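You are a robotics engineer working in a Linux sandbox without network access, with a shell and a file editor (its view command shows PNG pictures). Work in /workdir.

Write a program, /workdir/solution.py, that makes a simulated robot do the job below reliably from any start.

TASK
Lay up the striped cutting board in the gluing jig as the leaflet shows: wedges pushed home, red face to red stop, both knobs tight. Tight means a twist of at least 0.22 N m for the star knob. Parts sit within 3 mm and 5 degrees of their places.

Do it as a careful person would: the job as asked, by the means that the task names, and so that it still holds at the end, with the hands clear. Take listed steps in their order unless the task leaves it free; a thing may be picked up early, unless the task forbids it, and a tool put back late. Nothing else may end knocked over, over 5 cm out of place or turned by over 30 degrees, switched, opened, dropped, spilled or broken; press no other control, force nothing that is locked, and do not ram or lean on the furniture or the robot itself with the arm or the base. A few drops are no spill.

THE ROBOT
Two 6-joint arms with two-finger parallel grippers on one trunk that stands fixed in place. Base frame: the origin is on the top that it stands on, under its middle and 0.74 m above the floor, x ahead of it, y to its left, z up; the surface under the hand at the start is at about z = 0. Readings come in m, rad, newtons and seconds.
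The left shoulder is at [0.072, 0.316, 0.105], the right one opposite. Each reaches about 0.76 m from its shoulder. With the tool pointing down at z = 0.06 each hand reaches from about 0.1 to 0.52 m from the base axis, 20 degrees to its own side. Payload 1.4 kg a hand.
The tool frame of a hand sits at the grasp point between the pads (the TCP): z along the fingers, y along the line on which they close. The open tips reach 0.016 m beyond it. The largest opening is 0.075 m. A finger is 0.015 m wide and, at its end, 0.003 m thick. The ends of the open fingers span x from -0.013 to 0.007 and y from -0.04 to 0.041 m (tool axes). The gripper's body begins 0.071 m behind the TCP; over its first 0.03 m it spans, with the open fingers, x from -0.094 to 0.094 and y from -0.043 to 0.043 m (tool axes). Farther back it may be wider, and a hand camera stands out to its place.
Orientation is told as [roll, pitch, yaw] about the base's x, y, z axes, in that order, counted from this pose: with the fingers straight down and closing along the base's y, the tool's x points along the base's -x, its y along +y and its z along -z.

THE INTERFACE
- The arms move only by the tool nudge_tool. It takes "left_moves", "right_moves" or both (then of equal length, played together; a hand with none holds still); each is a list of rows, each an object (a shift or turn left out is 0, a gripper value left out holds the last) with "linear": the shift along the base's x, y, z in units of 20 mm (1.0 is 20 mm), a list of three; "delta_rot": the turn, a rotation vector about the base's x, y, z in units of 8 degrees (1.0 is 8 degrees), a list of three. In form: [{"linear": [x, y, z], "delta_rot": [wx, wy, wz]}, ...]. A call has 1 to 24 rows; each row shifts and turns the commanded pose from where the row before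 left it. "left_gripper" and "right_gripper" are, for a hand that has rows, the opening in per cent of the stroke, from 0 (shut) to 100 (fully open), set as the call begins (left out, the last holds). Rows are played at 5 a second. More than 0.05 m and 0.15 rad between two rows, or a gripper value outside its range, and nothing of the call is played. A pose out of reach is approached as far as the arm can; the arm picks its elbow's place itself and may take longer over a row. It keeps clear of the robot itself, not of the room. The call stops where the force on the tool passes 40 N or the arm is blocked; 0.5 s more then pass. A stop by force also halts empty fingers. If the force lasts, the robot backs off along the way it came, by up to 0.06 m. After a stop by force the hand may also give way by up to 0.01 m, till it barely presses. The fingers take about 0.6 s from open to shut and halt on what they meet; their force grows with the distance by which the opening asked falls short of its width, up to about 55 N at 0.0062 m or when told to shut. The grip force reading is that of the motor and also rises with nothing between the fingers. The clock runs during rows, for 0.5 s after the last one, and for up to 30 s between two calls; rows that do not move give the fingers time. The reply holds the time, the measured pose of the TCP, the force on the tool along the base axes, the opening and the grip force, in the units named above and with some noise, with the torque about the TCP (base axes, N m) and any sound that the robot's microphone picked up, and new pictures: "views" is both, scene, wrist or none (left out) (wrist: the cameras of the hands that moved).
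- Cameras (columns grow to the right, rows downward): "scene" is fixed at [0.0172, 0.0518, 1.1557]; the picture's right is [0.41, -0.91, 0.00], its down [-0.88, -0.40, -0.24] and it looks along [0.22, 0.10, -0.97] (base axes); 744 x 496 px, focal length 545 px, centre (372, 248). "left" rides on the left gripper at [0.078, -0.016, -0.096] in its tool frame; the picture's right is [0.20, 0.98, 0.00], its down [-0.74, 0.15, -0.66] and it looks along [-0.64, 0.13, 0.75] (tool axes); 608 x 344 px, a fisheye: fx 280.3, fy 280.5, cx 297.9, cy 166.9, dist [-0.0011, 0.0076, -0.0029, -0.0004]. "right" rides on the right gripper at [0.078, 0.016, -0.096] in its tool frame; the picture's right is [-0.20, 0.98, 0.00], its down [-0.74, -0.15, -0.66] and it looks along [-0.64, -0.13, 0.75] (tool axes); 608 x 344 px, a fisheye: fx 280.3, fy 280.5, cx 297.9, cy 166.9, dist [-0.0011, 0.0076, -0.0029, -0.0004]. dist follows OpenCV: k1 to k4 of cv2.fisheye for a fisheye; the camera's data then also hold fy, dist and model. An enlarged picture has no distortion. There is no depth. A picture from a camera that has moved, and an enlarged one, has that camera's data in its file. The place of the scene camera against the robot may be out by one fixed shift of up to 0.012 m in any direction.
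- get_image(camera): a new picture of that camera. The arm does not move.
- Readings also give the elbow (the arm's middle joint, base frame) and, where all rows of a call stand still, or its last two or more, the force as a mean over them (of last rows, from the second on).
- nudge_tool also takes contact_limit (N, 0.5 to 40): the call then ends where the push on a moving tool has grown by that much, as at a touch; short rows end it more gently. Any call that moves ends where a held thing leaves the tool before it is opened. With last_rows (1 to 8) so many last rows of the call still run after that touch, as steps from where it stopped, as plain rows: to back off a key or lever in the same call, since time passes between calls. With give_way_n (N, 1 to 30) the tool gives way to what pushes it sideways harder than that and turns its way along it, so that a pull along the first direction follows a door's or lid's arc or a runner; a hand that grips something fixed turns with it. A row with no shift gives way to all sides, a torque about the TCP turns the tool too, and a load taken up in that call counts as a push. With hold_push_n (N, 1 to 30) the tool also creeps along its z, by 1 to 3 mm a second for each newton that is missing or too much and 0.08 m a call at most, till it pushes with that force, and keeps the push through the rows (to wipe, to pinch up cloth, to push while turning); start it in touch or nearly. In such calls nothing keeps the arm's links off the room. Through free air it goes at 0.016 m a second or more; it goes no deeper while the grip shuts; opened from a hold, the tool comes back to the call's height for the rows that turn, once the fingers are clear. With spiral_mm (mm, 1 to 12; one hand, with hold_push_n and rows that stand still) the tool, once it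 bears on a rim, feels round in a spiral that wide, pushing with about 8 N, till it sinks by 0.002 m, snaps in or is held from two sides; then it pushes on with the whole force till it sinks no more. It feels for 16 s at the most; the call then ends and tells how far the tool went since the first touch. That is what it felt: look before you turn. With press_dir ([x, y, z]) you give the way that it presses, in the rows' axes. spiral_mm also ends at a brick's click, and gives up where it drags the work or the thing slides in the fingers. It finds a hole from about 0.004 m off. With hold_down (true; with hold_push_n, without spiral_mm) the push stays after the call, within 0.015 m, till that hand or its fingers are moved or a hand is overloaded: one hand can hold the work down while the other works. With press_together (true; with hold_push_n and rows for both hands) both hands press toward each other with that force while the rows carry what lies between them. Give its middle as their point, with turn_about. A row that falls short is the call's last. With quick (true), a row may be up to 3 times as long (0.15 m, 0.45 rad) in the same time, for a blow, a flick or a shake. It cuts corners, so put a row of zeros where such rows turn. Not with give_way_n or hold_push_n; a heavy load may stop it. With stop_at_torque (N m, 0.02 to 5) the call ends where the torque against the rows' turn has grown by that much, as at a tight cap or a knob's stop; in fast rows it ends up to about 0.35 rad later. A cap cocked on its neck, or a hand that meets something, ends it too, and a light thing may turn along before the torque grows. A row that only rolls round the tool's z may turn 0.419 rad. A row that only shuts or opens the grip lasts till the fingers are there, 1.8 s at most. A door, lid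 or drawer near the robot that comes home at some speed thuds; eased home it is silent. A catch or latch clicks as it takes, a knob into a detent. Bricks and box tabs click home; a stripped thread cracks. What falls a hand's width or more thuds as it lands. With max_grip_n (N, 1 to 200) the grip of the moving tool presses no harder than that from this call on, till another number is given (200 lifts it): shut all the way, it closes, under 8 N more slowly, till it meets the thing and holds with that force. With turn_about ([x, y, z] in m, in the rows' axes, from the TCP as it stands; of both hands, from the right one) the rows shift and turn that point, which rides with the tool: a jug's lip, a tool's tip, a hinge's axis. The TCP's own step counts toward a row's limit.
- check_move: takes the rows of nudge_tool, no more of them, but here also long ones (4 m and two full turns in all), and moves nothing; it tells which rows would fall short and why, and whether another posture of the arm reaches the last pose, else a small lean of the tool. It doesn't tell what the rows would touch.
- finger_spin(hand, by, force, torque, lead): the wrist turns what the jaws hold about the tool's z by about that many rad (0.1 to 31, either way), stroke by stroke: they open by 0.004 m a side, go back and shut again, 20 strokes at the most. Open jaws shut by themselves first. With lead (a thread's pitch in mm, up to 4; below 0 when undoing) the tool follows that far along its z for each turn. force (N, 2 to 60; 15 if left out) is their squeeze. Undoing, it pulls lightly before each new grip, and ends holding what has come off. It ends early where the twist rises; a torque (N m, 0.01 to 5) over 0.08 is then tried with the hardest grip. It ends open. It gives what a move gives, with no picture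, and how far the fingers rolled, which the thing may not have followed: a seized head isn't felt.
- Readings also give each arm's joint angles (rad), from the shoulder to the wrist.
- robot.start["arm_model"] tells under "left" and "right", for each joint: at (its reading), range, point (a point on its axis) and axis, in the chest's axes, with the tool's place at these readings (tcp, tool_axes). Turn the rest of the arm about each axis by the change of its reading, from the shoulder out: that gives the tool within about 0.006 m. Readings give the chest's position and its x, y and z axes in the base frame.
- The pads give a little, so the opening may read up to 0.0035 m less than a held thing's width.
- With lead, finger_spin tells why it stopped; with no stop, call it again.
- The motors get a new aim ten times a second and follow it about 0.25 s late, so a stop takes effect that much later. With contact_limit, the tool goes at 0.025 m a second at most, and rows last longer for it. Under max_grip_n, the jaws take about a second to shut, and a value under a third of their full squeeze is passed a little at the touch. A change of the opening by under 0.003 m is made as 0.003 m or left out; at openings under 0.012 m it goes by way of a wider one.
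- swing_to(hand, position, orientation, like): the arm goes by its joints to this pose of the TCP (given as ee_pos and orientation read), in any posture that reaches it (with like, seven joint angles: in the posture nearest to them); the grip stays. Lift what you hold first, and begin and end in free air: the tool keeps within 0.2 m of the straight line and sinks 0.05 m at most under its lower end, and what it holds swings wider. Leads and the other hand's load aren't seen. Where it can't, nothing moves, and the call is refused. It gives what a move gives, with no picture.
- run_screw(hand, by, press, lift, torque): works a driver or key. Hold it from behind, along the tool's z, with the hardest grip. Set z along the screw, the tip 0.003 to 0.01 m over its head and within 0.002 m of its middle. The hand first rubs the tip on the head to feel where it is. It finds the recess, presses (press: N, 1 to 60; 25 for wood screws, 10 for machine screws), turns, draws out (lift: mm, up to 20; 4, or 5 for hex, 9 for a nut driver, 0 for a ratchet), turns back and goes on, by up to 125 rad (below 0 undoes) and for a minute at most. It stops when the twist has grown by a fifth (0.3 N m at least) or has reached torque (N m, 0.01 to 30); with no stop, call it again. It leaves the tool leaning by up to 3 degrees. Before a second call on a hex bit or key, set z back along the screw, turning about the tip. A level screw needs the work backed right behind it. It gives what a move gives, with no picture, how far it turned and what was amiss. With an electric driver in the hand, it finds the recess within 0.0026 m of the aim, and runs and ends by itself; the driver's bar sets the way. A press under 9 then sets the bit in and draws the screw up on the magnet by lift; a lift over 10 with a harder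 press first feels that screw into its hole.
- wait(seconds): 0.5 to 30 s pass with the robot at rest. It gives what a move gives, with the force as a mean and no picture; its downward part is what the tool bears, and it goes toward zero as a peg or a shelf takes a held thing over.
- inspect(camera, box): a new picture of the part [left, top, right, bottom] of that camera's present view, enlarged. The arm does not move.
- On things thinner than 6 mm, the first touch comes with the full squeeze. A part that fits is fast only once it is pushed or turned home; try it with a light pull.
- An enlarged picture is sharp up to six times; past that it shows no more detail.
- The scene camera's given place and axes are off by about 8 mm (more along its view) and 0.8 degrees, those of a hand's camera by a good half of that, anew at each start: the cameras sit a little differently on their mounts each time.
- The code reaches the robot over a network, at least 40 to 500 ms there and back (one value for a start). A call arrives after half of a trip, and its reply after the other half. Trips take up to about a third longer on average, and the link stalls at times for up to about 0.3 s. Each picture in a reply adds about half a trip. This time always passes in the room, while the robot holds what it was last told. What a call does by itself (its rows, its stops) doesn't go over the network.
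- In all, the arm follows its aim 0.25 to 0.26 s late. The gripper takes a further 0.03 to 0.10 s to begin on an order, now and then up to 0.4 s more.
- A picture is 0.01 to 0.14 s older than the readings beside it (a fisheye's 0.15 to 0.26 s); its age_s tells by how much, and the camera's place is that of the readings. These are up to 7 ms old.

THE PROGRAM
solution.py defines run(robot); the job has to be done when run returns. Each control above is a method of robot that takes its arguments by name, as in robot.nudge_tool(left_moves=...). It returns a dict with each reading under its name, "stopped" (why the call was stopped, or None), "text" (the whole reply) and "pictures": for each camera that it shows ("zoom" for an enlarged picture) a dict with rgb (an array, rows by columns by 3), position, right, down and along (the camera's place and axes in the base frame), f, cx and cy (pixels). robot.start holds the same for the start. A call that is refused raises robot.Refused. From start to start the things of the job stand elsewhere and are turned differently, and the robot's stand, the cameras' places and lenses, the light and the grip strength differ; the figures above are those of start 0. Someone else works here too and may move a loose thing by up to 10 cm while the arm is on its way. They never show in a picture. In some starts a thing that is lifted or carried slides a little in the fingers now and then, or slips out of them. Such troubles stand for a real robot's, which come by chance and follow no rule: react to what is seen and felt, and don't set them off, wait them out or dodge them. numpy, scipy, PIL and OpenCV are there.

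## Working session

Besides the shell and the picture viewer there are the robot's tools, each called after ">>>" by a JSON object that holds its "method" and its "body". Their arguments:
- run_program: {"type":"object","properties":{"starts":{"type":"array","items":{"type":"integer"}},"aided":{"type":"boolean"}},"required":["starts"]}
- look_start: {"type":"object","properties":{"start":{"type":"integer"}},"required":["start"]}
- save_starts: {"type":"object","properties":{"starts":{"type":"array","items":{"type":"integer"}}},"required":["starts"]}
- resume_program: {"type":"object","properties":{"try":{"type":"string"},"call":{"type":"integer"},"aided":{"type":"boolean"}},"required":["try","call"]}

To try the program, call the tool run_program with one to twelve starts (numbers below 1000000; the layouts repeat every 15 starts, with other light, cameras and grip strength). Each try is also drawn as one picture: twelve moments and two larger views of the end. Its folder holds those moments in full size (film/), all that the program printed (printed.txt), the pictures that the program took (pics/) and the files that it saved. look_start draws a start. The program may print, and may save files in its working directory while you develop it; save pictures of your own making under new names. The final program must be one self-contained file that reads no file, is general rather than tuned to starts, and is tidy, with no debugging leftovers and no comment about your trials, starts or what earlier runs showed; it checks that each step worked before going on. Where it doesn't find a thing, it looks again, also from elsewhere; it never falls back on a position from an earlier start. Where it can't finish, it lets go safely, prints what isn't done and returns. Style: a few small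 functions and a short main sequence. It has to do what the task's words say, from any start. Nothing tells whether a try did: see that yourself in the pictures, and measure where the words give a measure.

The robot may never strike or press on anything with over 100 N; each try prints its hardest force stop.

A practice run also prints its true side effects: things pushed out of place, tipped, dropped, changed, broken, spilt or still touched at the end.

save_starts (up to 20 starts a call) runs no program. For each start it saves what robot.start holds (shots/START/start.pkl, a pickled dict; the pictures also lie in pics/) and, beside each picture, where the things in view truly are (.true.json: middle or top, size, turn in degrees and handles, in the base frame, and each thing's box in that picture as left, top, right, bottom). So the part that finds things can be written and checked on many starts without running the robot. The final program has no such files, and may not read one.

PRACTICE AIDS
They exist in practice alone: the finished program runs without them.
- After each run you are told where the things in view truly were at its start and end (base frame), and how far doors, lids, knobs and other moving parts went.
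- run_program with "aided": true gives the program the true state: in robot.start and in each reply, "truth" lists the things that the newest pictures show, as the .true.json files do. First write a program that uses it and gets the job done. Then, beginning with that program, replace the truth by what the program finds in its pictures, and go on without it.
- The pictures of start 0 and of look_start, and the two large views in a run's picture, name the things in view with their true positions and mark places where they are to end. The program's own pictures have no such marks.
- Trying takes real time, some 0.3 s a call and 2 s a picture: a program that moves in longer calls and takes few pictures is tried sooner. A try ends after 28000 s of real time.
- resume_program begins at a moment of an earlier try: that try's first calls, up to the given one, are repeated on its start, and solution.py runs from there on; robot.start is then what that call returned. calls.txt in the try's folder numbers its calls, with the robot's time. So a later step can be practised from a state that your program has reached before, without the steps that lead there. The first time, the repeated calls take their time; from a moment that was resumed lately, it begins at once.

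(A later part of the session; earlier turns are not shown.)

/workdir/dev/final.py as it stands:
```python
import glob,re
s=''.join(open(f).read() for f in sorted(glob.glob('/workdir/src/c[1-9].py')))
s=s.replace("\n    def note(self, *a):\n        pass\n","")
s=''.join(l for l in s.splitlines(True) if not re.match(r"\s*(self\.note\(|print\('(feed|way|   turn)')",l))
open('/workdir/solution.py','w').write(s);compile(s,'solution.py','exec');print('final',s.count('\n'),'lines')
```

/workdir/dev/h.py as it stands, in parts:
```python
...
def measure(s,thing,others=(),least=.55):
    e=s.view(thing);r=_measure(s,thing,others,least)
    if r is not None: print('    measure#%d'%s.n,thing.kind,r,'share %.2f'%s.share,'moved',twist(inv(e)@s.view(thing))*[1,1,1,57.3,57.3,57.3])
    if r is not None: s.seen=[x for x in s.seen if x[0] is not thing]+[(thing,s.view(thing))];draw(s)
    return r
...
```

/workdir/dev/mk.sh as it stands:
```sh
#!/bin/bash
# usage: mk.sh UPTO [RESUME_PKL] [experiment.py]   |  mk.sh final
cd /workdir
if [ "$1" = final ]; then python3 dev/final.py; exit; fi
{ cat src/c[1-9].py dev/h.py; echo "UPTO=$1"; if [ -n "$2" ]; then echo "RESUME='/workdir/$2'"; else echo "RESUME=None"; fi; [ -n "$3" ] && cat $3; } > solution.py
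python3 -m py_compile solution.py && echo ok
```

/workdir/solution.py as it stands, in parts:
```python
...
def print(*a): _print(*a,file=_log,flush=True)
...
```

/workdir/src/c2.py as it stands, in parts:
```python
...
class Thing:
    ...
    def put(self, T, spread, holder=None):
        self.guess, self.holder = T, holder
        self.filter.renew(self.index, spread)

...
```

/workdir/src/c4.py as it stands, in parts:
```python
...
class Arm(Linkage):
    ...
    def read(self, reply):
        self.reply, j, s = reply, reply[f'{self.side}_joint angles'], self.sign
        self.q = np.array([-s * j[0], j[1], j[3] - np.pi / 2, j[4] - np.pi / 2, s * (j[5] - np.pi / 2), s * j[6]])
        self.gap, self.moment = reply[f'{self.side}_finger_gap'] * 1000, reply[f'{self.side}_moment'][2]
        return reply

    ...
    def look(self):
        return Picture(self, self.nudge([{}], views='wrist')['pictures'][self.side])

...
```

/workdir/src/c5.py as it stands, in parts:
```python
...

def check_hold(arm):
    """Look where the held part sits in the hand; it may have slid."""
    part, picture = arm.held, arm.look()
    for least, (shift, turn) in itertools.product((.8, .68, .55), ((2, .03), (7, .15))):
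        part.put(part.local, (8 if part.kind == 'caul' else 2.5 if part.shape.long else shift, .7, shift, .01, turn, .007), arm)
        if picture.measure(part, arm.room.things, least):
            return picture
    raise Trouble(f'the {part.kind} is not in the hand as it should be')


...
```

```bash
cd /workdir && python3 - <<'E'
s=open('src/c5.py').read()
old=s[s.index('def check_hold'):s.index("        if picture.measure(part, arm.room.things, least):")]
new='''def check_hold(arm):
    """Look where the held part sits in the hand; it may have slid, and a knob may be aslant between the pads."""
    part, picture = arm.held, arm.look()
    for least, (shift, turn) in itertools.product((.8, .68, .55), ((2, .03), (7, .15))):
        along = 8 if part.kind == 'caul' else 2.5 if part.shape.long else shift
        aside, roll = (1, .7 * turn) if part.kind == 'knob' else (.7, .01)
        part.put(part.local, (along, aside, shift, roll, turn, .007), arm)
'''
open('src/c5.py','w').write(s.replace(old,new))
E
cat src/c1.py
```

```text
"""Lay up the striped cutting board in its gluing jig.

Lengths are in mm, angles in rad, and a pose is a 4 x 4 matrix.  The hand cameras find every thing by its
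colours and edges.  One Kalman filter holds both where the things are and how far each arm's readings are
off, so every picture also makes the arms more exact.
"""
import collections
import contextlib
import copy
import functools
import itertools

import cv2
import numpy as np
from scipy.linalg import block_diag
from scipy.ndimage import gaussian_filter
from scipy.spatial import ConvexHull
from scipy.spatial.distance import cdist
from scipy.spatial.transform import Rotation

inv, norm, DEG = np.linalg.inv, np.linalg.norm, np.pi / 180
RANDOM = np.random.default_rng(0)


class Trouble(Exception):
    """A step did not work."""


# ---------------------------------------------------------------- geometry

def pose(x=0, y=0, z=0, rx=0, ry=0, rz=0):
    T = np.eye(4)
    T[:3, :3], T[:3, 3] = cv2.Rodrigues(np.array([rx, ry, rz], float))[0], (x, y, z)
    return T


def poses(rows):
    T = np.tile(np.eye(4), (len(rows), 1, 1))
    T[:, :3, :3], T[:, :3, 3] = Rotation.from_rotvec(rows[:, 3:]).as_matrix(), rows[:, :3]
    return T


def twist(T):
    """The six numbers that pose() turns into T."""
    return np.concatenate([T[:3, 3], cv2.Rodrigues(T[:3, :3])[0][:, 0]])


def apply(T, points):
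    return points @ T[:3, :3].T + T[:3, 3]


def between(A, B, share):
    T = A @ pose(0, 0, 0, *share * twist(inv(A) @ B)[3:])
    T[:3, 3] += share * (B - A)[:3, 3]
    return T


def apart(A, B):
    """The distance and the angle between two poses."""
    step = twist(inv(A) @ B)
    return np.array([norm(step[:3]), norm(step[3:])])


def unit(v):
    return v / np.maximum(norm(v, axis=-1, keepdims=True), 1e-9)


def box(xs, ys, zs):
    return list(itertools.product(xs, ys, zs))


def drum(x, y, radius, zs, sides=16):
    return [(x + radius * np.cos(a), y + radius * np.sin(a), z) for a in np.arange(sides) * 2 * np.pi / sides for z in zs]


class Shape:
    """A union of convex solids, each given as (colour, corners); later solids paint over earlier ones."""

    def __init__(self, *solids):
        self.hulls = [ConvexHull(np.array(corners, float)) for _, corners in solids]
        self.colours = np.array([colour for colour, _ in solids])
        faces = [np.unique(hull.equations.round(6), axis=0) for hull in self.hulls]
        self.planes, self.firsts = np.concatenate(faces), np.cumsum([0] + [len(f) for f in faces[:-1]])
        self.corners = np.concatenate([hull.points for hull in self.hulls])
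        self.low, self.high = self.corners.min(0), self.corners.max(0)
        self.middle, self.size = (self.low + self.high) / 2, norm(self.high - self.low)
        self.long = self.high[0] > 5 * self.high[1]
        self.mark = 'brass' if 'brass' in self.colours else self.colours[0]

    def distances(self, points):
        """How far each point lies at least outside each solid."""
        return np.maximum.reduceat(points @ self.planes[:, :3].T + self.planes[:, 3], self.firsts, axis=1)

    def hides(self, eye, points, margin=.3):
        slope = (points - eye) @ self.planes[:, :3].T
        t = -(self.planes[:, :3] @ eye + self.planes[:, 3] + margin) / np.where(abs(slope) < 1e-9, 1e-9, slope)
        enter = np.maximum.reduceat(np.where(slope < 0, t, 0), self.firsts, axis=1)
        leave = np.minimum.reduceat(np.where(slope >= 0, t, 1), self.firsts, axis=1)
        return (enter.clip(0) < leave.clip(None, 1)).any(1)

    def edges(self):
        """Points along the edges: place, direction, both faces' normals, solid, edge number, count on that edge."""
        rows = []
        for solid, hull in enumerate(self.hulls):
            for i, k in itertools.product(range(len(hull.simplices)), range(3)):
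                j = hull.neighbors[i, k]
                n1, n2 = hull.equations[[i, j], :3]
                if j > i and n1 @ n2 < .9999:
                    a, b = hull.points[np.delete(hull.simplices[i], k)]
                    steps, number = int(norm(b - a) / 1.5) + 1, len(rows)
                    rows += [(a + (b - a) * (s + .5) / steps, unit(b - a), n1, n2, solid, number, s - steps // 2)
                             for s in range(steps)]
        columns = [np.array(column) for column in zip(*rows)]
        depth, solid = self.distances(columns[0]), columns[4]
        twin = (self.colours == self.colours[solid, None]) & (np.arange(len(self.hulls)) != solid[:, None])
        keep = ~(depth < np.where(twin, .05, -.05)).any(1) & (self.colours[solid] != 'unseen')
        return [column[keep] for column in columns]

    def skin(self):
        """Points strewn over the bare surface: place, normal, colour."""
        rows = []
        for solid, hull in enumerate(self.hulls):
            a, b, c = hull.points[hull.simplices].transpose(1, 0, 2)
            area = norm(np.cross(b - a, c - a), axis=1)
            face = RANDOM.choice(len(area), int(np.clip(hull.area / 60, 100, 2000)), p=area / area.sum())
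            places = (RANDOM.dirichlet([1, 1, 1], len(face))[..., None] * hull.points[hull.simplices[face]]).sum(1)
            depth = self.distances(places)
            keep = (depth[:, :solid] > -.01).all(1) & (depth[:, solid + 1:] > .01).all(1)
            rows += [(p, n, self.colours[solid]) for p, n in zip(places[keep], hull.equations[face[keep], :3])]
        return [np.array(column) for column in zip(*rows)]

    def feelers(self):
        """Points that stand for the whole shape in a test for room."""
        if self.size > 1000:
            return self.corners
        return np.concatenate([self.corners, self.edges[0][self.edges[6] % 8 == 0], self.skin[0][::8]])

    @functools.cache
    def grown(self, margin):
        """The shape with a berth around it, for a test for room."""
        shape = copy.copy(self)
        shape.planes, shape.feelers = self.planes - (0, 0, 0, margin), self.feelers
        shape.low, shape.high, shape.size = self.low - margin, self.high + margin, self.size + 3 * margin
        return shape


def clearance(movers, obstacles, least=25):
    """The least distance between two lists of (shape, pose), counted up to least."""
    for (a, A), (b, B) in itertools.product(movers, obstacles):
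        if norm(apply(A, a.middle) - apply(B, b.middle)) < (a.size + b.size) / 2 + least:
            for one, other, T in ((a, b, inv(B) @ A), (b, a, inv(A) @ B)):
                points = apply(T, one.feelers)
                near = points[((points > other.low - least) & (points < other.high + least)).all(1)]
                least = min(least, other.distances(near).min()) if len(near) else least
    return least


# ---------------------------------------------------------------- the things
# A part's frame lies under its middle, and the fingers close along its y.  The jig's frame lies on the bench
# under the middle of the fence's inner face, with x toward the fence.

STRIPS = {'cherry': 28, 'maple': 18, 'walnut': 30, 'padauk': 14}
LAY_UP = ['cherry', 'maple', 'walnut', 'padauk', 'maple', 'cherry']
PLATE, STRIP_TOP, CAUL_TOP, STUD_TOP = 18, 48, 73, 100
RAIL_Y, STOP_Y, STUD_X, HOLE_X = 120.7, 78, (14.6, -187.8), 101.5

SHAPES = {wood: Shape((wood, box((-120, 120), (-w / 2, w / 2), (0, 30)))) for wood, w in STRIPS.items()}
SHAPES['caul'] = Shape(('oak', box((-119.5, 119.5), (-16.15, 16.15), (0, 25))),
                       *[('hole', drum(x, 0, 5.2, (-.1, 25.1))) for x in (-HOLE_X, HOLE_X)])
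SHAPES['wedge'] = Shape(('beech', box((-10.9, 19), (-15, 15), (0,)) + box((-19, 19), (-15, 15), (64.8,))),
                        ('red', box((-11, -10), (-14.9, 14.9), (0,)) + box((-19.1, -11), (-14.9, 14.9), (64.9,))))
LOBE = np.array([(0, 0, 13.6), (0, 0, 24.2)] + [(r * s * np.cos(a * DEG), side * r * s * np.sin(a * DEG), z) for side in (1, -1)
                                              for a, r in ((4, 20), (11, 19.1), (30, 16.9)) for s, z in ((1, 13.6), (1, 22.2), (.85, 24.2))])
SHAPES['knob'] = Shape(('black', drum(0, 0, 10.1, (-.2, 13.7))), *[('black', apply(pose(rz=k * np.pi / 3), LOBE)) for k in range(6)],
                       ('brass', drum(0, 0, 6.9, (20, 24.3))), ('bore', drum(0, 0, 4, (-.4, 24.4))))
SHAPES['jig'] = Shape(
    ('white', box((-208, 29.7), (-140, 140), (1, PLATE))), ('pine', box((0, 29.7), (-140, 140), (PLATE, 46.4))),
    ('pine', box((-203.8, -174), (-15.5, 15.5), (PLATE, 46.2))),
    *[('pine', box((-125.6, 0), (s * RAIL_Y, s * 139.8), (PLATE, 28))) for s in (1, -1)],
    *[('red', box((-206, -164.6), (y - 22, y + 22), (PLATE,)) + box((-206, -169.1), (y - 22, y + 22), (54.5,)))
      for y in (STOP_Y, -STOP_Y)],
    *[('steel', drum(x, 0, 4, (46, STUD_TOP - 1), 12) + drum(x, 0, 3, (STUD_TOP,), 12)) for x in STUD_X])
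SHAPES['leaflet'] = Shape(('white', box((-96, -94), (-210, 210), (0,)) + box((46, 48), (-210, 210), (266,))),
                          ('unseen', box((-93, 96), (-200, 200), (0,)) + box((39,), (-200, 200), (245,))))
SHAPES['tub'] = Shape(('white', drum(0, 0, 52, (0, 84))), ('orange', drum(0, 0, 59, (84, 93))),
                      ('white', drum(0, 0, 43, (92, 93.1))))
BENCH = Shape(('grey', box((-1500, 1500), (-1500, 1500), (-300, 0))))
WALL = Shape(('white', box((280, 400), (-1500, 1500), (0, 900))))
MAST = Shape(('black', drum(0, 0, 47, (0, 95))), ('black', drum(0, 0, 25, (95,)) + drum(-130, 0, 60, (600,))))

FINGER = [(13.7, 7, -5.25, -.45, 2), (-14.4, 8.15, -30.4, .57, 6.3), (-50, 9.2, -59.9, 2.5, 20.6), (-56.5, 6.15, -75.4, 2.9, 24.2)]
TIP = 15


@functools.cache
def fingers(gap):
    """Both fingers in the tool's frame; a row of FINGER is a section: z, front x, back x, inner y, outer y."""
    cuts = [[box(row[1:3], (s * (gap / 2 + row[3]), s * (gap / 2 + row[4])), row[:1]) for row in FINGER] for s in (1, -1)]
    return Shape(*[('black', a + b) for side in cuts for a, b in zip(side, side[1:])])


@functools.cache
def palm(gap):
    return Shape(*[('black', box((-92, 7), (s * (gap / 2 + 2), s * (gap / 2 + 25)), (-70, -56))) for s in (1, -1)],
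                 ('black', box((-92, 7), (-46, 46), (-84, -62))), ('black', drum(-44, 0, 28, (-200, -80), 8)))


@functools.cache
def camera_mount(sign):
    return Shape(('black', box((74, 102), (-18 * sign - 14, -18 * sign + 14), (-122, -94)) + box((-20,), (-15, 15), (-170, -130))))


def hand(gap, sign):
    return [fingers(round(gap)), palm(round(gap)), camera_mount(sign)]


LIMBS = [Shape(('white', corners)) for corners in (
    drum(0, 0, 45, (-105, 30), 8), drum(0, 0, 42, (-30, 295), 8),
    box((-30, 275), (-38, 38), (25, 95)) + box((-30, 30), (-38, 38), (-30,)), box((-35, 35), (-40, 40), (-105, 30)))]
```

```bash
cd /workdir && sed -n 1,312p src/c2.py
```

```text
# ---------------------------------------------------------------- what is known

class Filter:
    """An iterated Kalman filter whose state grows as unknowns are added."""

    def __init__(self):
        self.x, self.P = np.zeros(0), np.zeros((0, 0))

    def add(self, spread):
        self.x, self.P = np.r_[self.x, np.zeros(len(spread))], block_diag(self.P, np.diag(np.square(spread)))
        return np.arange(len(self.x) - len(spread), len(self.x))

    def renew(self, index, spread, keep=0.):
        """Forget what is known of these unknowns, but for the share to keep."""
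        self.x[index] *= keep
        self.P[index] *= keep
        self.P[:, index] *= keep
        self.P[index, index] += (1 - keep ** 2) * np.square(spread)

    def slope(self, function, index):
        value = function()
        H = np.zeros((len(value), len(self.x)))
        for i in index:
            self.x[i] += 1e-3
            H[:, i] = (function() - value) / 1e-3
            self.x[i] -= 1e-3
        return value, H

    def update(self, misfit, index):
        """Take in that misfit() is zero, give or take one; tells how surprising that is."""
        before = self.x.copy()
        for _ in range(2):
            value, H = self.slope(misfit, index)
            news, weight = value + H @ (before - self.x), inv(H @ self.P @ H.T + np.eye(len(value)))
            gain = self.P @ H.T @ weight
            self.x = before - gain @ news
        self.P = self.P - gain @ H @ self.P
        self.P = (self.P + self.P.T) / 2
        return np.sqrt(news @ weight @ news)


class Thing:
    """Something whose pose is estimated: in the room, or in the frame of the arm or the jig that holds it."""

    def __init__(self, filter_, kind, shape=None):
        self.filter, self.kind, self.shape = filter_, kind, shape or SHAPES[kind]
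        self.index, self.guess, self.holder, self.place, self.tried = filter_.add(np.zeros(6)), None, None, None, []

    def put(self, T, spread, holder=None):
        self.guess, self.holder = T, holder
        self.filter.renew(self.index, spread)

    def remember(self):
        """A function that takes back all that is learnt from now on."""
        saved = self.filter.x.copy(), self.filter.P.copy(), self.guess, self.holder

        def forget():
            self.filter.x, self.filter.P, self.guess, self.holder = saved
        return forget

    @property
    def local(self):
        return self.guess @ pose(*self.filter.x[self.index])

    @property
    def T(self):
        return self.holder.T @ self.local if self.holder else self.local

    @property
    def middle(self):
        return apply(self.T, self.shape.middle)


# ---------------------------------------------------------------- the arms' build

LINKS = [(2, (0, 0, 0)), (1, (20, 0, 0)), (1, (0, 0, 264)), (1, (245, 0, 60)), (0, (0, 0, -74)), (2, (0, 0, 0))]
DOWN = pose(ry=np.pi)
FLANGE = pose(-44, 0, -166.3) @ DOWN
LOWEST = np.array([-2.58, -1.53, -.96, -3.106, -1.535, -2.059])
HIGHEST = np.array([2.58, 2.05, 1.483, -.035, 1.535, 2.059])
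SAG = np.array([0, .01, .02, .13, .13, 0])


def chain(base, q):
    """The frames of the six joints and of the tool."""
    frames = [base]
    for (axis, offset), angle in zip(LINKS, q):
        frames.append(frames[-1] @ pose(*offset, *np.eye(3)[axis] * angle))
    return frames[1:] + [frames[-1] @ FLANGE]


def joints(base, T):
    """The joint angles that put the tool at T, or None."""
    W = inv(base) @ T @ inv(FLANGE)
    heading = np.arctan2(W[1, 3], W[0, 3])
    W = pose(rz=-heading) @ W
    pitch, roll, yaw = np.arctan2(W[0, 2], W[2, 2]), -np.arcsin(W[1, 2].clip(-1, 1)), np.arctan2(W[1, 0], W[1, 1])
    r, z = W[0, 3] - 20 + 74 * np.sin(pitch), W[2, 3] + 74 * np.cos(pitch)
    upper, fore = 264, np.hypot(245, 60)
    cosine = (r * r + z * z - upper ** 2 - fore ** 2) / (2 * upper * fore)
    if abs(cosine) > 1:
        return None
    bend = np.arccos(cosine)
    shoulder = np.arctan2(r, z) - np.arctan2(fore * np.sin(bend), upper + fore * cosine)
    elbow = bend - np.arctan2(245, 60)
    return np.array([heading, shoulder, elbow, pitch - shoulder - elbow, roll, yaw])


class Linkage:
    """An arm's geometry, with the estimated errors of its joint readings, its base and its camera's mount."""
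    SLACK = np.full(6, .0025)

    def __init__(self, filter_, side):
        self.filter, self.side, self.sign = filter_, side, 1 if side == 'left' else -1
        self.base, self.q, self.slack_at = pose(60, 300 * self.sign, 105), None, np.zeros(6)
        along, right = unit(np.array([-.6431, .1332 * self.sign, .7541])), unit(np.array([.2028 * self.sign, .9792, 0]))
        self.mount = pose(78.2, -16.2 * self.sign, -96)
        self.mount[:3, :3] = np.c_[right, np.cross(along, right), along]
        self.offset, self.slack = filter_.add([.01, .015, .045, .045, .03, .04]), filter_.add(self.SLACK)
        self.sag, self.foot = filter_.add([0, .02, .04, .05, .07, 0]), filter_.add([12, 8, 6, .008, .018, .005])
        self.seat = filter_.add([7, 7, 7, .006, .006, .006])
        self.index = np.r_[self.offset, self.slack, self.sag, self.foot, self.seat]

    def loosen(self, q):
        """The errors that no model covers hold only near the posture in which they were seen."""
        self.filter.renew(self.slack, self.SLACK, np.exp(-norm(q - self.slack_at) / .6))
        self.slack_at = q

    def error(self, q):
        """What has to be added to the joint readings q."""
        x, frames = self.filter.x, np.array(chain(self.base, q))
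        axes = np.array([frame[:3, axis] for frame, (axis, _) in zip(frames, LINKS)])
        lever = (apply(frames[-1], np.array([-40, 0, -100])) - frames[:-1, :3, 3]) / 1000
        return x[self.offset] + x[self.slack] + (SAG + x[self.sag]) * (axes[:, 1] * lever[:, 0] - axes[:, 0] * lever[:, 1])

    def frames(self, q=None):
        q = self.q if q is None else q
        return chain(self.base @ pose(*self.filter.x[self.foot]), q + self.error(q))

    def tool(self, q=None):
        return self.frames(q)[-1]

    T = property(tool)

    def lens(self):
        """The camera's pose in the tool's frame."""
        return self.mount @ pose(*self.filter.x[self.seat])

    def solve(self, T, margin=.03):
        """The joint readings at which the tool is truly at T, or None if that is not within the limits."""
        true = joints(self.base @ pose(*self.filter.x[self.foot]), T)
        if true is None or (true < LOWEST - .15).any() or (true > HIGHEST + .15).any():
            return None
        q = true - self.error(true - self.filter.x[self.offset])
        return q if (q > LOWEST + margin).all() and (q < HIGHEST - margin).all() else None


# ---------------------------------------------------------------- seeing

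# log(red / green), log(green / blue) and the range of log(green), each counted from the bench top's
COLOURS = {'cherry': (.49, .47, -.9, 0), 'maple': (.09, .21, -.3, .65), 'walnut': (.22, .19, -1.4, -.25),
           'padauk': (.86, .15, -1.5, -.4), 'oak': (.24, .41, -.8, .25), 'beech': (.3, .4, -.8, .35),
           'pine': (.16, .24, -.2, .5), 'red': (.98, .11, -1.3, -.3), 'white': (.03, .05, .35, .8),
           'black': (.03, .04, -2.5, -.38), 'brass': (.14, .5, -1, .5), 'orange': (.56, .76, -.5, .2),
           'hole': (.35, .6, -2.5, -.45)}


class Picture:
    """A hand camera's picture, with the arm's readings at that moment."""

    def __init__(self, arm, data):
        self.arm, self.q, self.gap = arm, arm.q, round(arm.gap, 1)
        self.rgb = cv2.GaussianBlur(data['rgb'].astype(np.float32), (0, 0), .7)
        self.focal, self.centre = (float(data['f']), float(data['fy'])), (float(data['cx']), float(data['cy']))
        self.bend = [float(k) for k in data['dist']]
        self.mask_hand(hand(self.gap, arm.sign)[:2])

    def camera(self):
        return self.arm.tool(self.q) @ self.arm.lens()

    def view(self, thing):
        """The thing's pose as the camera sees it."""
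        return inv(self.arm.lens()) @ thing.local if thing.holder is self.arm else inv(self.camera()) @ thing.T

    def unknowns(self, thing):
        """The filter's unknowns on which the view of a thing depends."""
        return np.unique(np.r_[self.arm.index, thing.index, (thing.holder or thing).index])

    def project(self, points):
        x, y, z = np.moveaxis(points, -1, 0)
        r = np.sqrt(x * x + y * y) + 1e-9
        angle = np.minimum(np.arctan2(r, z), 1.6)
        (k1, k2, k3, k4), a = self.bend, angle * angle
        scale = angle * (1 + a * (k1 + a * (k2 + a * (k3 + a * k4)))) / r
        return np.stack([x * scale * self.focal[0] + self.centre[0], y * scale * self.focal[1] + self.centre[1]], -1)

    def mask_hand(self, shapes):
        self.clear = np.zeros(self.rgb.shape[:2], np.uint8)
        cv2.circle(self.clear, np.int32(self.centre), int(self.focal[0] * 1.09), 1, -1)
        for hull in (hull for shape in shapes for hull in shape.hulls):
            ends = apply(inv(self.arm.lens()), hull.points[hull.simplices[:, :2]])
            pixels = self.project(np.linspace(ends[:, 0], ends[:, 1], 5).reshape(-1, 3))
            cv2.fillConvexPoly(self.clear, cv2.convexHull(pixels.round().astype(np.int32)), 0)
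        self.clear = cv2.erode(self.clear, np.ones((7, 7)), borderValue=0)

    def at(self, image, pixels):
        u, v = np.moveaxis(pixels + .5, -1, 0).astype(int)
        return image[v.clip(0, image.shape[0] - 1), u.clip(0, image.shape[1] - 1)]

    def tints(self):
        """The pixels' colours, counted from the bench top's, which is a lighter grey than the fingers."""
        red, green, blue = cv2.split(np.log(self.rgb + 4))
        tints = np.dstack([red - green, green - blue, green])
        on_fingers = self.project(apply(inv(self.arm.lens()), fingers(round(self.gap)).skin[0]))
        bench = np.median(self.at(tints, on_fingers), axis=0) + (-.04, -.03, .95)
        greys = tints[(self.clear > 0) & (abs(tints - bench) < (.08, .08, .35)).all(2)]
        tints -= np.median(np.r_[greys, np.tile(bench, (3000, 1))], axis=0)
        tints[self.rgb[..., 2] > 250] = COLOURS['white'][:3]
        return tints

    @functools.lru_cache(40)
    def likeness(self, colour, blur=0):
        """How much each pixel looks like this colour, from 0 to 1; or the most within so many pixels."""
        if blur:
            return cv2.dilate(self.likeness(colour), np.ones((2 * blur + 1, 2 * blur + 1)))
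        (a, b, darkest, lightest), (x, y, light), off = COLOURS[colour], cv2.split(self.tints), 0
        if colour == 'black':  # counted from the bench top close by, which may lie in a shadow
            greys = self.clear * (abs(self.tints - (0, 0, -.1)) < (.08, .08, .35)).all(2) * 1.
            light = light - gaussian_filter(light * greys, 20) / (gaussian_filter(greys, 20) + .1)
        red, green, blue = np.moveaxis((self.rgb < 250) | (self.rgb[..., 2:] > 250), -1, 0)
        for miss, if_below, if_above in (((x - a) / (.05 + .2 * a), red, green), ((y - b) / (.06 + .17 * b), green, blue),
                                         ((light - light.clip(darkest, lightest)) / .12, green, True)):
            off = off + miss * miss * np.where(miss < 0, if_below, if_above)  # a burnt-out channel may be any brighter
        return np.where(self.clear, 1 / (1 + off * off), .4).astype(np.float32)

    @functools.lru_cache(40)
    def lines(self, blur):
        """Each pixel's edge as a complex number: its strength, up to 1, and twice its direction."""
        down, right = np.gradient(self.rgb, axis=(0, 1)) / (self.rgb.mean(2, keepdims=True) + 40)
        lines = ((down - 1j * right) ** 2).sum(2)
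        return gaussian_filter(self.clear * lines / (abs(lines) + .002), blur) * np.sqrt(1 + blur * blur / 2)

    def viewer(self, trials):
        """Functions that tell, for each of a thing's trial poses, its points' pixels and how they face the camera."""
        views = (inv(self.camera()) @ trials).astype(np.float32)
        eyes = -np.einsum('kji,kj->ki', views[:, :3, :3], views[:, :3, 3])
        return (lambda points: self.project(points.astype(np.float32) @ views[:, :3, :3].transpose(0, 2, 1) + views[:, None, :3, 3]),
                lambda points, normals: (eyes @ normals.T - (points * normals).sum(1)) / norm(eyes, axis=1)[:, None])

    def paint_scores(self, shape, trials, count):
        """For each pose: how well the faces have their colours, and the pixels just outside do not."""
        (pixels, facing), (spots, normals, colours), (rim, _, n1, n2, solid, _, _) = self.viewer(trials), shape.skin, shape.edges
        score, names = 1, [name for name in dict.fromkeys(shape.colours) if name in COLOURS]
        for name in names:
            odds = (colours == name) * np.where(normals @ trials[:, 2, :3].mean(0) > -.9, 1, .01)
            i = RANDOM.choice(len(spots), count, p=odds / odds.sum())
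            j = RANDOM.choice(np.flatnonzero(shape.colours[solid] == name), count)
            inner = facing(spots[i], normals[i]).clip(0)
            outer = (facing(rim[j], n1[j]) > 0) != (facing(rim[j], n2[j]) > 0)
            own = (self.at(self.likeness(name), pixels(spots[i])) * inner).sum(1) / (inner.sum(1) + 1e-6)
            own[inner.mean(1) < .01] = .7
            beside = pixels(rim[j] + (3 + np.ptp(rim) / 100) * (n1[j] + n2[j]))
            spill = (self.at(self.likeness(name), beside) * (.4 + .6 * self.at(self.clear, beside)) * outer).sum(1) / (outer.sum(1) + 1)
            score = score * ((own - spill).clip(0) + .02) ** ((2 if name == names[0] else 1) / (len(names) + 1))
        return score

    def edge_scores(self, shape, trials, count, blur):
        """For each pose: how well the edges that should show lie on edges of the picture."""
        pixels, facing = self.viewer(trials)
        j = RANDOM.choice(len(shape.edges[0]), count)
        places, along, n1, n2 = [column[j] for column in shape.edges[:4]]
        first, second, here = facing(places, n1), facing(places, n2), pixels(places)
        weight = (first * second < 0) + .6 * (np.minimum(first, second) > .1) * ((n1 * n2).sum(1) < .7)
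        direction = (unit(pixels(places + along) - here) @ (1, 1j)) ** 2
        support = (self.at(self.lines(blur), here) * direction.conj()).real * weight
        one_sided = 0 if shape.long else .7 * abs((support * direction).sum(1))
        return (support.sum(1) - one_sided) / (weight.sum(1) + 1)

    def shows(self, points, view, blockers):
        """Which of these points of a thing lie in the picture with nothing before them."""
        shown = self.at(self.clear, self.project(apply(view, points))) > 0
        for shape, its_view, margin in blockers:
            shown[shown] = ~shape.hides(inv(its_view)[:3, 3], apply(inv(its_view) @ view, points[shown]), margin)
        return shown

    def outline(self, shape, view, blockers):
        """The edge points that should show: their places, directions and weights, and which lie on a rim."""
        places, along, n1, n2, _, number, count = shape.edges
        eye = inv(view)[:3, 3]
        rays, scale = unit(eye - places), self.focal[0] / norm(eye - places, axis=1)
        first, second = [(rays * n).sum(1) * scale for n in (n1, n2)]
        rim, crease = first * second < 0, (np.minimum(first, second) > .2) & ((n1 * n2).sum(1) < .7)
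        i = np.flatnonzero((rim | crease) & (count % np.ceil(2.5 / scale) == 0))
        i = i[self.shows(places[i], view, [(shape, view, .3), *blockers])]
        return places[i], along[i], 1 / np.sqrt(1 + np.bincount(number[i])[number[i]] / 4), rim[i]

    def profiles(self, places, along, view, reach, worth=None):
        """How strong an edge is across each point, and how a small move of the thing shifts that point."""
        pixels = self.project(apply(view, places))
        tangent = unit(self.project(apply(view, places + along * .01)) - pixels)
        normal = tangent @ [[0, 1], [-1, 0]]
        moves = [pose(*row) for row in np.eye(6) * 1e-4]
        slope = np.array([((self.project(apply(view @ M, places)) - pixels) * normal).sum(1) for M in moves]).T / 1e-4
        line = pixels[:, None] + np.arange(-reach - .5, reach + .6, .5)[:, None] * normal[:, None]
        colour = sum(cv2.remap(self.rgb, (line + s * tangent[:, None]).astype(np.float32), None, cv2.INTER_LINEAR)
                     for s in (-1.5, 0, 1.5)) / 3
        change = norm(colour[:, 2:] - colour[:, :-2], axis=2) / (colour.mean((1, 2))[:, None] + 40)
        return change * self.at(self.clear if worth is None else worth, line[:, 1:-1]), slope
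```

```bash
cd /workdir && sed -n 330,345p src/c2.py; sed -n 438,470p src/c2.py; cat src/c3.py
```

```text
    def slide(self, shape, view, spread, blockers):
        """The shift of a long part along its length that puts its ends where its edges and its colour end."""
        spine = np.array(box(np.arange(-270, 270), (0,), shape.high[2:]))
        pixels, lengths = self.project(apply(view, spine)), spine[:, 0]
        shown, chroma = self.shows(spine, view, blockers), self.at(self.tints, pixels)[:, :2]
        own = np.median(chroma[shown & (abs(lengths) < 90)], axis=0) if (shown & (abs(lengths) < 90)).any() else 0
        alike = (1 / (1 + (norm(chroma - own, axis=1) / .11) ** 4) - .5) * shown * norm(np.gradient(pixels, axis=0), axis=1)

        def score(shift):
            places, along, _, rim = self.outline(shape, view @ pose(shift), blockers)
            change = self.profiles(places, along, view @ pose(shift), 1)[0].max(1) if len(places) else np.zeros(0)
            edges = ((change / (change + .05) - .5) * np.where(rim, 1, .4)).sum()
            return edges + .4 * alike[abs(lengths - shift) < shape.high[0]].sum() - (shift / spread) ** 2 / 2
        rough = max(np.arange(-1, 1, 6 / min(3 * spread, 150)) * min(3 * spread, 150), key=score)
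        return max(rough + np.arange(-12, 12, 1.2), key=score)

        frames = frames[order[np.argsort(-scores[order] / crowding)[:int(number)]]]
        moves = RANDOM.normal(size=(len(frames), 20, 6)) * spread * scale
        scores = score(frames.repeat(20, 0) @ poses(moves.reshape(-1, 6)), int(24 + 60 / spread), round(spread))
        frames = frames @ poses(np.take_along_axis(moves, np.argsort(-scores.reshape(-1, 20))[:, :4, None], 1).mean(1))
        scores = score(frames, 200, round(spread))
    return list(zip(scores, frames @ pose(*-shape.middle)))


# ---------------------------------------------------------------- the room

WANTED = {'jig': 1, 'walnut': 1, 'caul': 1, 'leaflet': 1, 'padauk': 1, 'maple': 2, 'cherry': 2, 'tub': 1, 'wedge': 2, 'knob': 2}
SYMMETRY = {'jig': 1, 'leaflet': 1, 'wedge': 1, 'knob': 6, 'tub': 16}


def likenesses(kind, T):
    """All the poses in which a thing looks just as it does at T."""
    turns, middle = SYMMETRY.get(kind, 2), pose(z=SHAPES[kind].middle[2])
    rolls = 4 if kind == 'walnut' else 1 + SHAPES[kind].long
    return [T @ middle @ pose(rx=2 * np.pi * i / rolls) @ pose(rz=2 * np.pi * k / turns) @ inv(middle)
            for i in range(rolls) for k in range(turns)]


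def grid(centre, radius, step, heights):
    steps = np.arange(-radius, radius + 1, step)
    places = np.stack(np.meshgrid(steps, steps, heights), -1).reshape(-1, 3)
    return places[norm(places[:, :2], axis=1) <= radius] + (*centre[:2], 0)


class Room:
    """The things on the bench, as far as they have been seen."""

    def __init__(self, robot):
        self.filter, self.things, self.fitted, self.in_work = Filter(), [], [], None
        self.wall, self.mast = Thing(self.filter, 'wall', WALL), Thing(self.filter, 'mast', MAST)
        self.mast.put(pose(), np.zeros(6))
        self.left, self.right = self.arms = [Arm(robot, self, side) for side in ('left', 'right')]

    def all(self, kind):
        return [thing for thing in self.things if thing.kind == kind]

    @property
    def jig(self):
        return self.all('jig')[0]

    def loose(self, kind):
        """The parts of a kind that are not fitted yet; if none has been seen, one whose place is unknown."""
        if all(part in self.fitted for part in self.all(kind)):
            self.things.append(Thing(self.filter, kind))
            self.things[-1].put(pose(300, 0, -1000), np.zeros(6))
        return [part for part in self.all(kind) if part not in self.fitted]

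    def fixtures(self):
        if not self.all('jig'):
            return [self.mast]
        self.wall.put(self.jig.T, np.zeros(6))
        return [self.mast, self.wall]

    def solids(self, *but):
        """The (shape, pose) of all that is known."""
        return [(thing.shape, thing.T) for thing in self.things + self.fixtures() if thing not in but]

    def bare(self, picture, points, but=None):
        """Which of these points are neither in nor behind a known thing."""
        eye, free = picture.camera()[:3, 3], np.ones(len(points), bool)
        for shape, T in self.solids(but) + [(LIMBS[0], arm.base) for arm in self.arms]:
            free[free] = ~shape.hides(apply(inv(T), eye), apply(inv(T), points[free]), -3)
        return free

    def votes(self, pictures, thing, colour, points, blur):
        """How many of the pictures show this colour of a thing at each point, and how many show another."""
        pixels = [picture.project(apply(inv(picture.camera()), points)) for picture in pictures]
        alike = np.array([p.at(p.likeness(colour, blur), u) > .45 for p, u in zip(pictures, pixels)])
        shown = np.array([p.at(p.clear, u) > 0 for p, u in zip(pictures, pixels)]) & alike.any(0)
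        for picture, row in zip(pictures, shown):
            row[row] = self.bare(picture, points[row], thing)
        return (shown & alike).sum(0), (shown & ~alike).sum(0)

    def sightings(self, picture, thing, centre, radius):
        """Where around a place the colours of one picture speak for an upright thing: (score, pose)."""
        shape, large = thing.shape, thing.shape.size > 300
        places = grid(centre, radius, 20 if large else 9, [20 if large else 1.4 * shape.middle[2]])
        masked = picture.at(picture.clear, picture.project(apply(inv(picture.camera()), places))) == 0
        places = places[(self.votes([picture], thing, shape.mark, places, 3)[0] > 0) | (masked & large)]
        turns = np.arange(0, 2 * np.pi, np.clip(25 / shape.size, .12, .5))
        turns = twist(self.jig.T)[5] + np.arange(-.2, .21, .1) if thing.kind == 'leaflet' else turns
        rows = RANDOM.permutation([(x, y, shape.middle[2], 0, 0, turn) for x, y, _ in places for turn in turns])[:60000]
        return search(picture, shape, poses(rows), self.solids(thing)) if len(rows) else []

    def seek(self, pictures, thing, centre, radius, least, afresh=True):
        """Look for an upright thing by its colours, and believe the best sighting whose edges agree."""
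        sightings, size = [], thing.shape.size
        for picture in pictures:
            for score, T in self.sightings(picture, thing, centre, radius):
                view, middle = inv(picture.camera()) @ T, apply(T, thing.shape.middle[None])
                yes, no = self.votes([p for p in pictures if p.arm is picture.arm], thing, thing.shape.mark, middle, 9)
                trust = 1 if size > 300 else (yes[0] + .4 + .6 * yes.any()) / (yes[0] + no[0] + 1) * min(1, 550 / norm(view[:3, 3]))
                sightings += [(score * trust, picture, view)] * int(self.bare(picture, middle, thing)[0])
        sightings = sorted([found for found in sightings if found[0] >= least], key=lambda found: -found[0])
        shares = {'jig': (.8,), 'leaflet': (.8, .55)}.get(thing.kind, (.55,))
        for share, (score, picture, view) in itertools.product(shares, sightings):
            self.note('seek' if afresh else 'again', picture, thing, score, picture.camera() @ view)
            picture.arm.loosen(picture.q)
            forget = thing.remember()
            if afresh:
                thing.put(picture.camera() @ view, (100, 100, .3, .003, .003, 1))
            view = min(likenesses(thing.kind, view), key=lambda U: norm(twist(inv(U) @ picture.view(thing))[3:]))
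            error = 50 if thing.shape.long else 3 + size / 70, 3 + size / 100, .3 if thing.kind == 'knob' else .03 + 8 / size
            surprise = self.filter.update(lambda: twist(inv(view) @ picture.view(thing))[[0, 1, 5]] / error, picture.unknowns(thing))
            if surprise < 5 and picture.measure(thing, self.things, share):
                return True
            self.note('fail', picture, thing, surprise, picture.camera() @ view)
            forget()
        return False

    def agreement(self, pictures, part, T, others):
        """Measure a part near T in all the pictures; tells how well their edges bear that out, from 0 to 1."""
        part.put(T, np.r_[4 if part.shape.long else 2, 2, 2, 4 / (part.shape.high - part.shape.low)[[2, 0, 0]]])
        shares = [picture.share for picture in pictures if picture.measure(part, self.things) is not None]
        borne = -5 < apply(part.T, part.shape.corners)[:, 2].min() < 5 or clearance([(part.shape, part.T)], others) < 5
        return borne * unblocked(part.shape, part.T[None] @ pose(*part.shape.middle), others)[0] * sum(shares) / (len(shares) + .4)

    def hunt(self, pictures, part, centre, radius):
        """Put a part that may lie anyhow, and on anything, where the pictures show it best; tells their agreement."""
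        others, results = self.solids(part), []
        places = grid(centre, radius, 7, np.arange(7, 100, 7))
        yes, no = self.votes(pictures, part, part.shape.colours[0], places, 1)
        weights = (yes - 2 * no).clip(0) ** 3 + 1e-6
        trials = np.c_[RANDOM.choice(places, 40000, p=weights / weights.sum()), Rotation.random(40000, random_state=RANDOM).as_rotvec()]
        for score, T in climb(pictures, part.shape, poses(trials), others + [(BENCH, pose())]):
            forget = part.remember()
            share = self.agreement(pictures, part, T, others)
            self.note('hunt', pictures[0], part, score, T, share)
            results.append((score * (.2 + share), part.T))
            forget()
        score, T = max(results, key=lambda result: result[0])
        return self.agreement(pictures, part, T, others) * (score > .09)

    def follow(self, picture, thing):
        """Measure a known thing again, by way of its colours if the camera's place is still in doubt."""
        expected = picture.view(thing)
        H = self.filter.slope(lambda: twist(inv(expected) @ picture.view(thing))[:2], picture.unknowns(thing))[1]
        doubt = np.sqrt(np.trace(H @ self.filter.P @ H.T))
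        if doubt > 12:
            return self.seek([picture], thing, thing.middle, 3 * doubt, .65 if thing.kind in STRIPS else .5, afresh=False)
        return picture.measure(thing, self.things)

    def discover(self, pictures, kinds):
        """Find what is still wanted of these kinds."""
        for kind in kinds:
            while len(self.all(kind)) < WANTED[kind] and (kind == 'jig' or self.all('jig')):
                thing = Thing(self.filter, kind)
                centre = (300, 0) if kind == 'jig' else apply(self.jig.T, np.array([180 if kind == 'leaflet' else -90, 0, 0]))
                if not self.seek(pictures, thing, centre, 70 if kind == 'leaflet' else 650, .25):
                    break
                self.things.append(thing)
                for picture in pictures:
                    self.follow(picture, thing)
                    if kind == 'caul':
                        self.follow(picture, self.jig)

    def refresh(self, picture, but=None):
        """Measure all that is near in this picture, and follow up loose things that have been moved."""
        for thing in self.things:
            if thing is not but and thing.kind != 'leaflet' and not thing.holder and norm(picture.view(thing)[:3, 3]) < 450:
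                if self.follow(picture, thing) is False and thing.kind != 'jig' and thing not in self.fitted:
                    self.seek([picture], thing, thing.middle, 120, .6)

    def note(self, *a):
        pass
```

```bash
cd /workdir && rm -rf dev/old/src_i && cp -r src dev/old/src_i && dev/mk.sh final && python3 - <<'E'
import ast,re,collections
s=open('solution.py').read();t=ast.parse(s)
words=collections.Counter(re.findall(r'[A-Za-z_]\w*',re.sub(r'""".*?"""','',s,flags=re.S)))
defs=[n.name for n in ast.walk(t) if isinstance(n,(ast.FunctionDef,ast.ClassDef))]+[n.id for n in ast.walk(t) if isinstance(n,ast.Name) and isinstance(n.ctx,ast.Store)]+[n.attr for n in ast.walk(t) if isinstance(n,ast.Attribute) and isinstance(n.ctx,ast.Store)]+[a.asname or a.name for n in ast.walk(t) if isinstance(n,(ast.Import,ast.ImportFrom)) for a in n.names]
print('once:',sorted({d for d in defs if words[d]<2}))
for f in ast.walk(t):
    if isinstance(f,ast.FunctionDef):
        used={n.id for n in ast.walk(f) if isinstance(n,ast.Name) and isinstance(n.ctx,ast.Load)}
        un=[a.arg for a in f.args.args if a.arg not in used and a.arg!='self']+[n.id for n in ast.walk(f) if isinstance(n,ast.Name) and isinstance(n.ctx,ast.Store) and n.id not in used and n.id!='_']
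        if un: print(f.name,un)
print(max(map(len,s.split('\n'))), s.count('\n'))
E
grep -n "print(\|open(\|truth\|note" solution.py; grep -n "#" solution.py | grep -v -- "-----"; OMP_NUM_THREADS=1 python3 dev/mock.py 7 1 2>&1 | cut -c1-300
```

```text
final 1684 lines
once: []
145 1684
1667:            print(f'Mishap: {trouble}.')
1679:        print('Giving up. Not done:', ', '.join([step[0] for step in steps()[len(room.fitted):]] + ['tightening the knobs']))
162:# A part's frame lies under its middle, and the fingers close along its y.  The jig's frame lies on the bench
163:# under the middle of the fence's inner face, with x toward the fence.
384:# log(red / green), log(green / blue) and the range of log(green), each counted from the bench top's
452:        if colour == 'black':  # counted from the bench top close by, which may lie in a shadow
458:            off = off + miss * miss * np.where(miss < 0, if_below, if_above)  # a burnt-out channel may be any brighter
1270:    if part.kind == 'cherry' and (arm.gap > 28.4) != (hold.width > 29):  # only the fingers can tell its two widths apart
1409:        spot = P @ pose(.6 + radius * np.cos(2.4 * k - 2), radius * np.sin(2.4 * k - 2))  # the hand gives inward
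7 36s rows 2439 chL5(23,9,-10) maL0 waL0 paL0 maL41(-80,-31,-10) {200} maL1 chL32(-53,-19,-10) {200} chL2 weL27(0,0,0) {200} weL0 weL29(-5,-32,0) {200} weL0 caL1 knL8(1,9,-10) knL8(3,19,-10) (0, 60, -60) (0, -60, 60) (-10, 60, -60) (0, 60, -60)
1 16s rows 2528 chL0 maL0 waR27(-60,0,90) OUT[300.  11. 126.] waL0 paL6(22,0,-21) maL0 chL0 weL4(-1,-9,10) weR30(-5,-32,0) {200} weL2 caL6(-58,-9,10) knL0 knR26(0,0,0) {200} knL3 (0, 60, -60) (0, -60, 60) (-10, 60, -60) (0, 60, -60)
```

```bash
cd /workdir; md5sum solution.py
```

```text
7721f3c5f8a956bd3fc9e9c2ec3ffe46  solution.py
```

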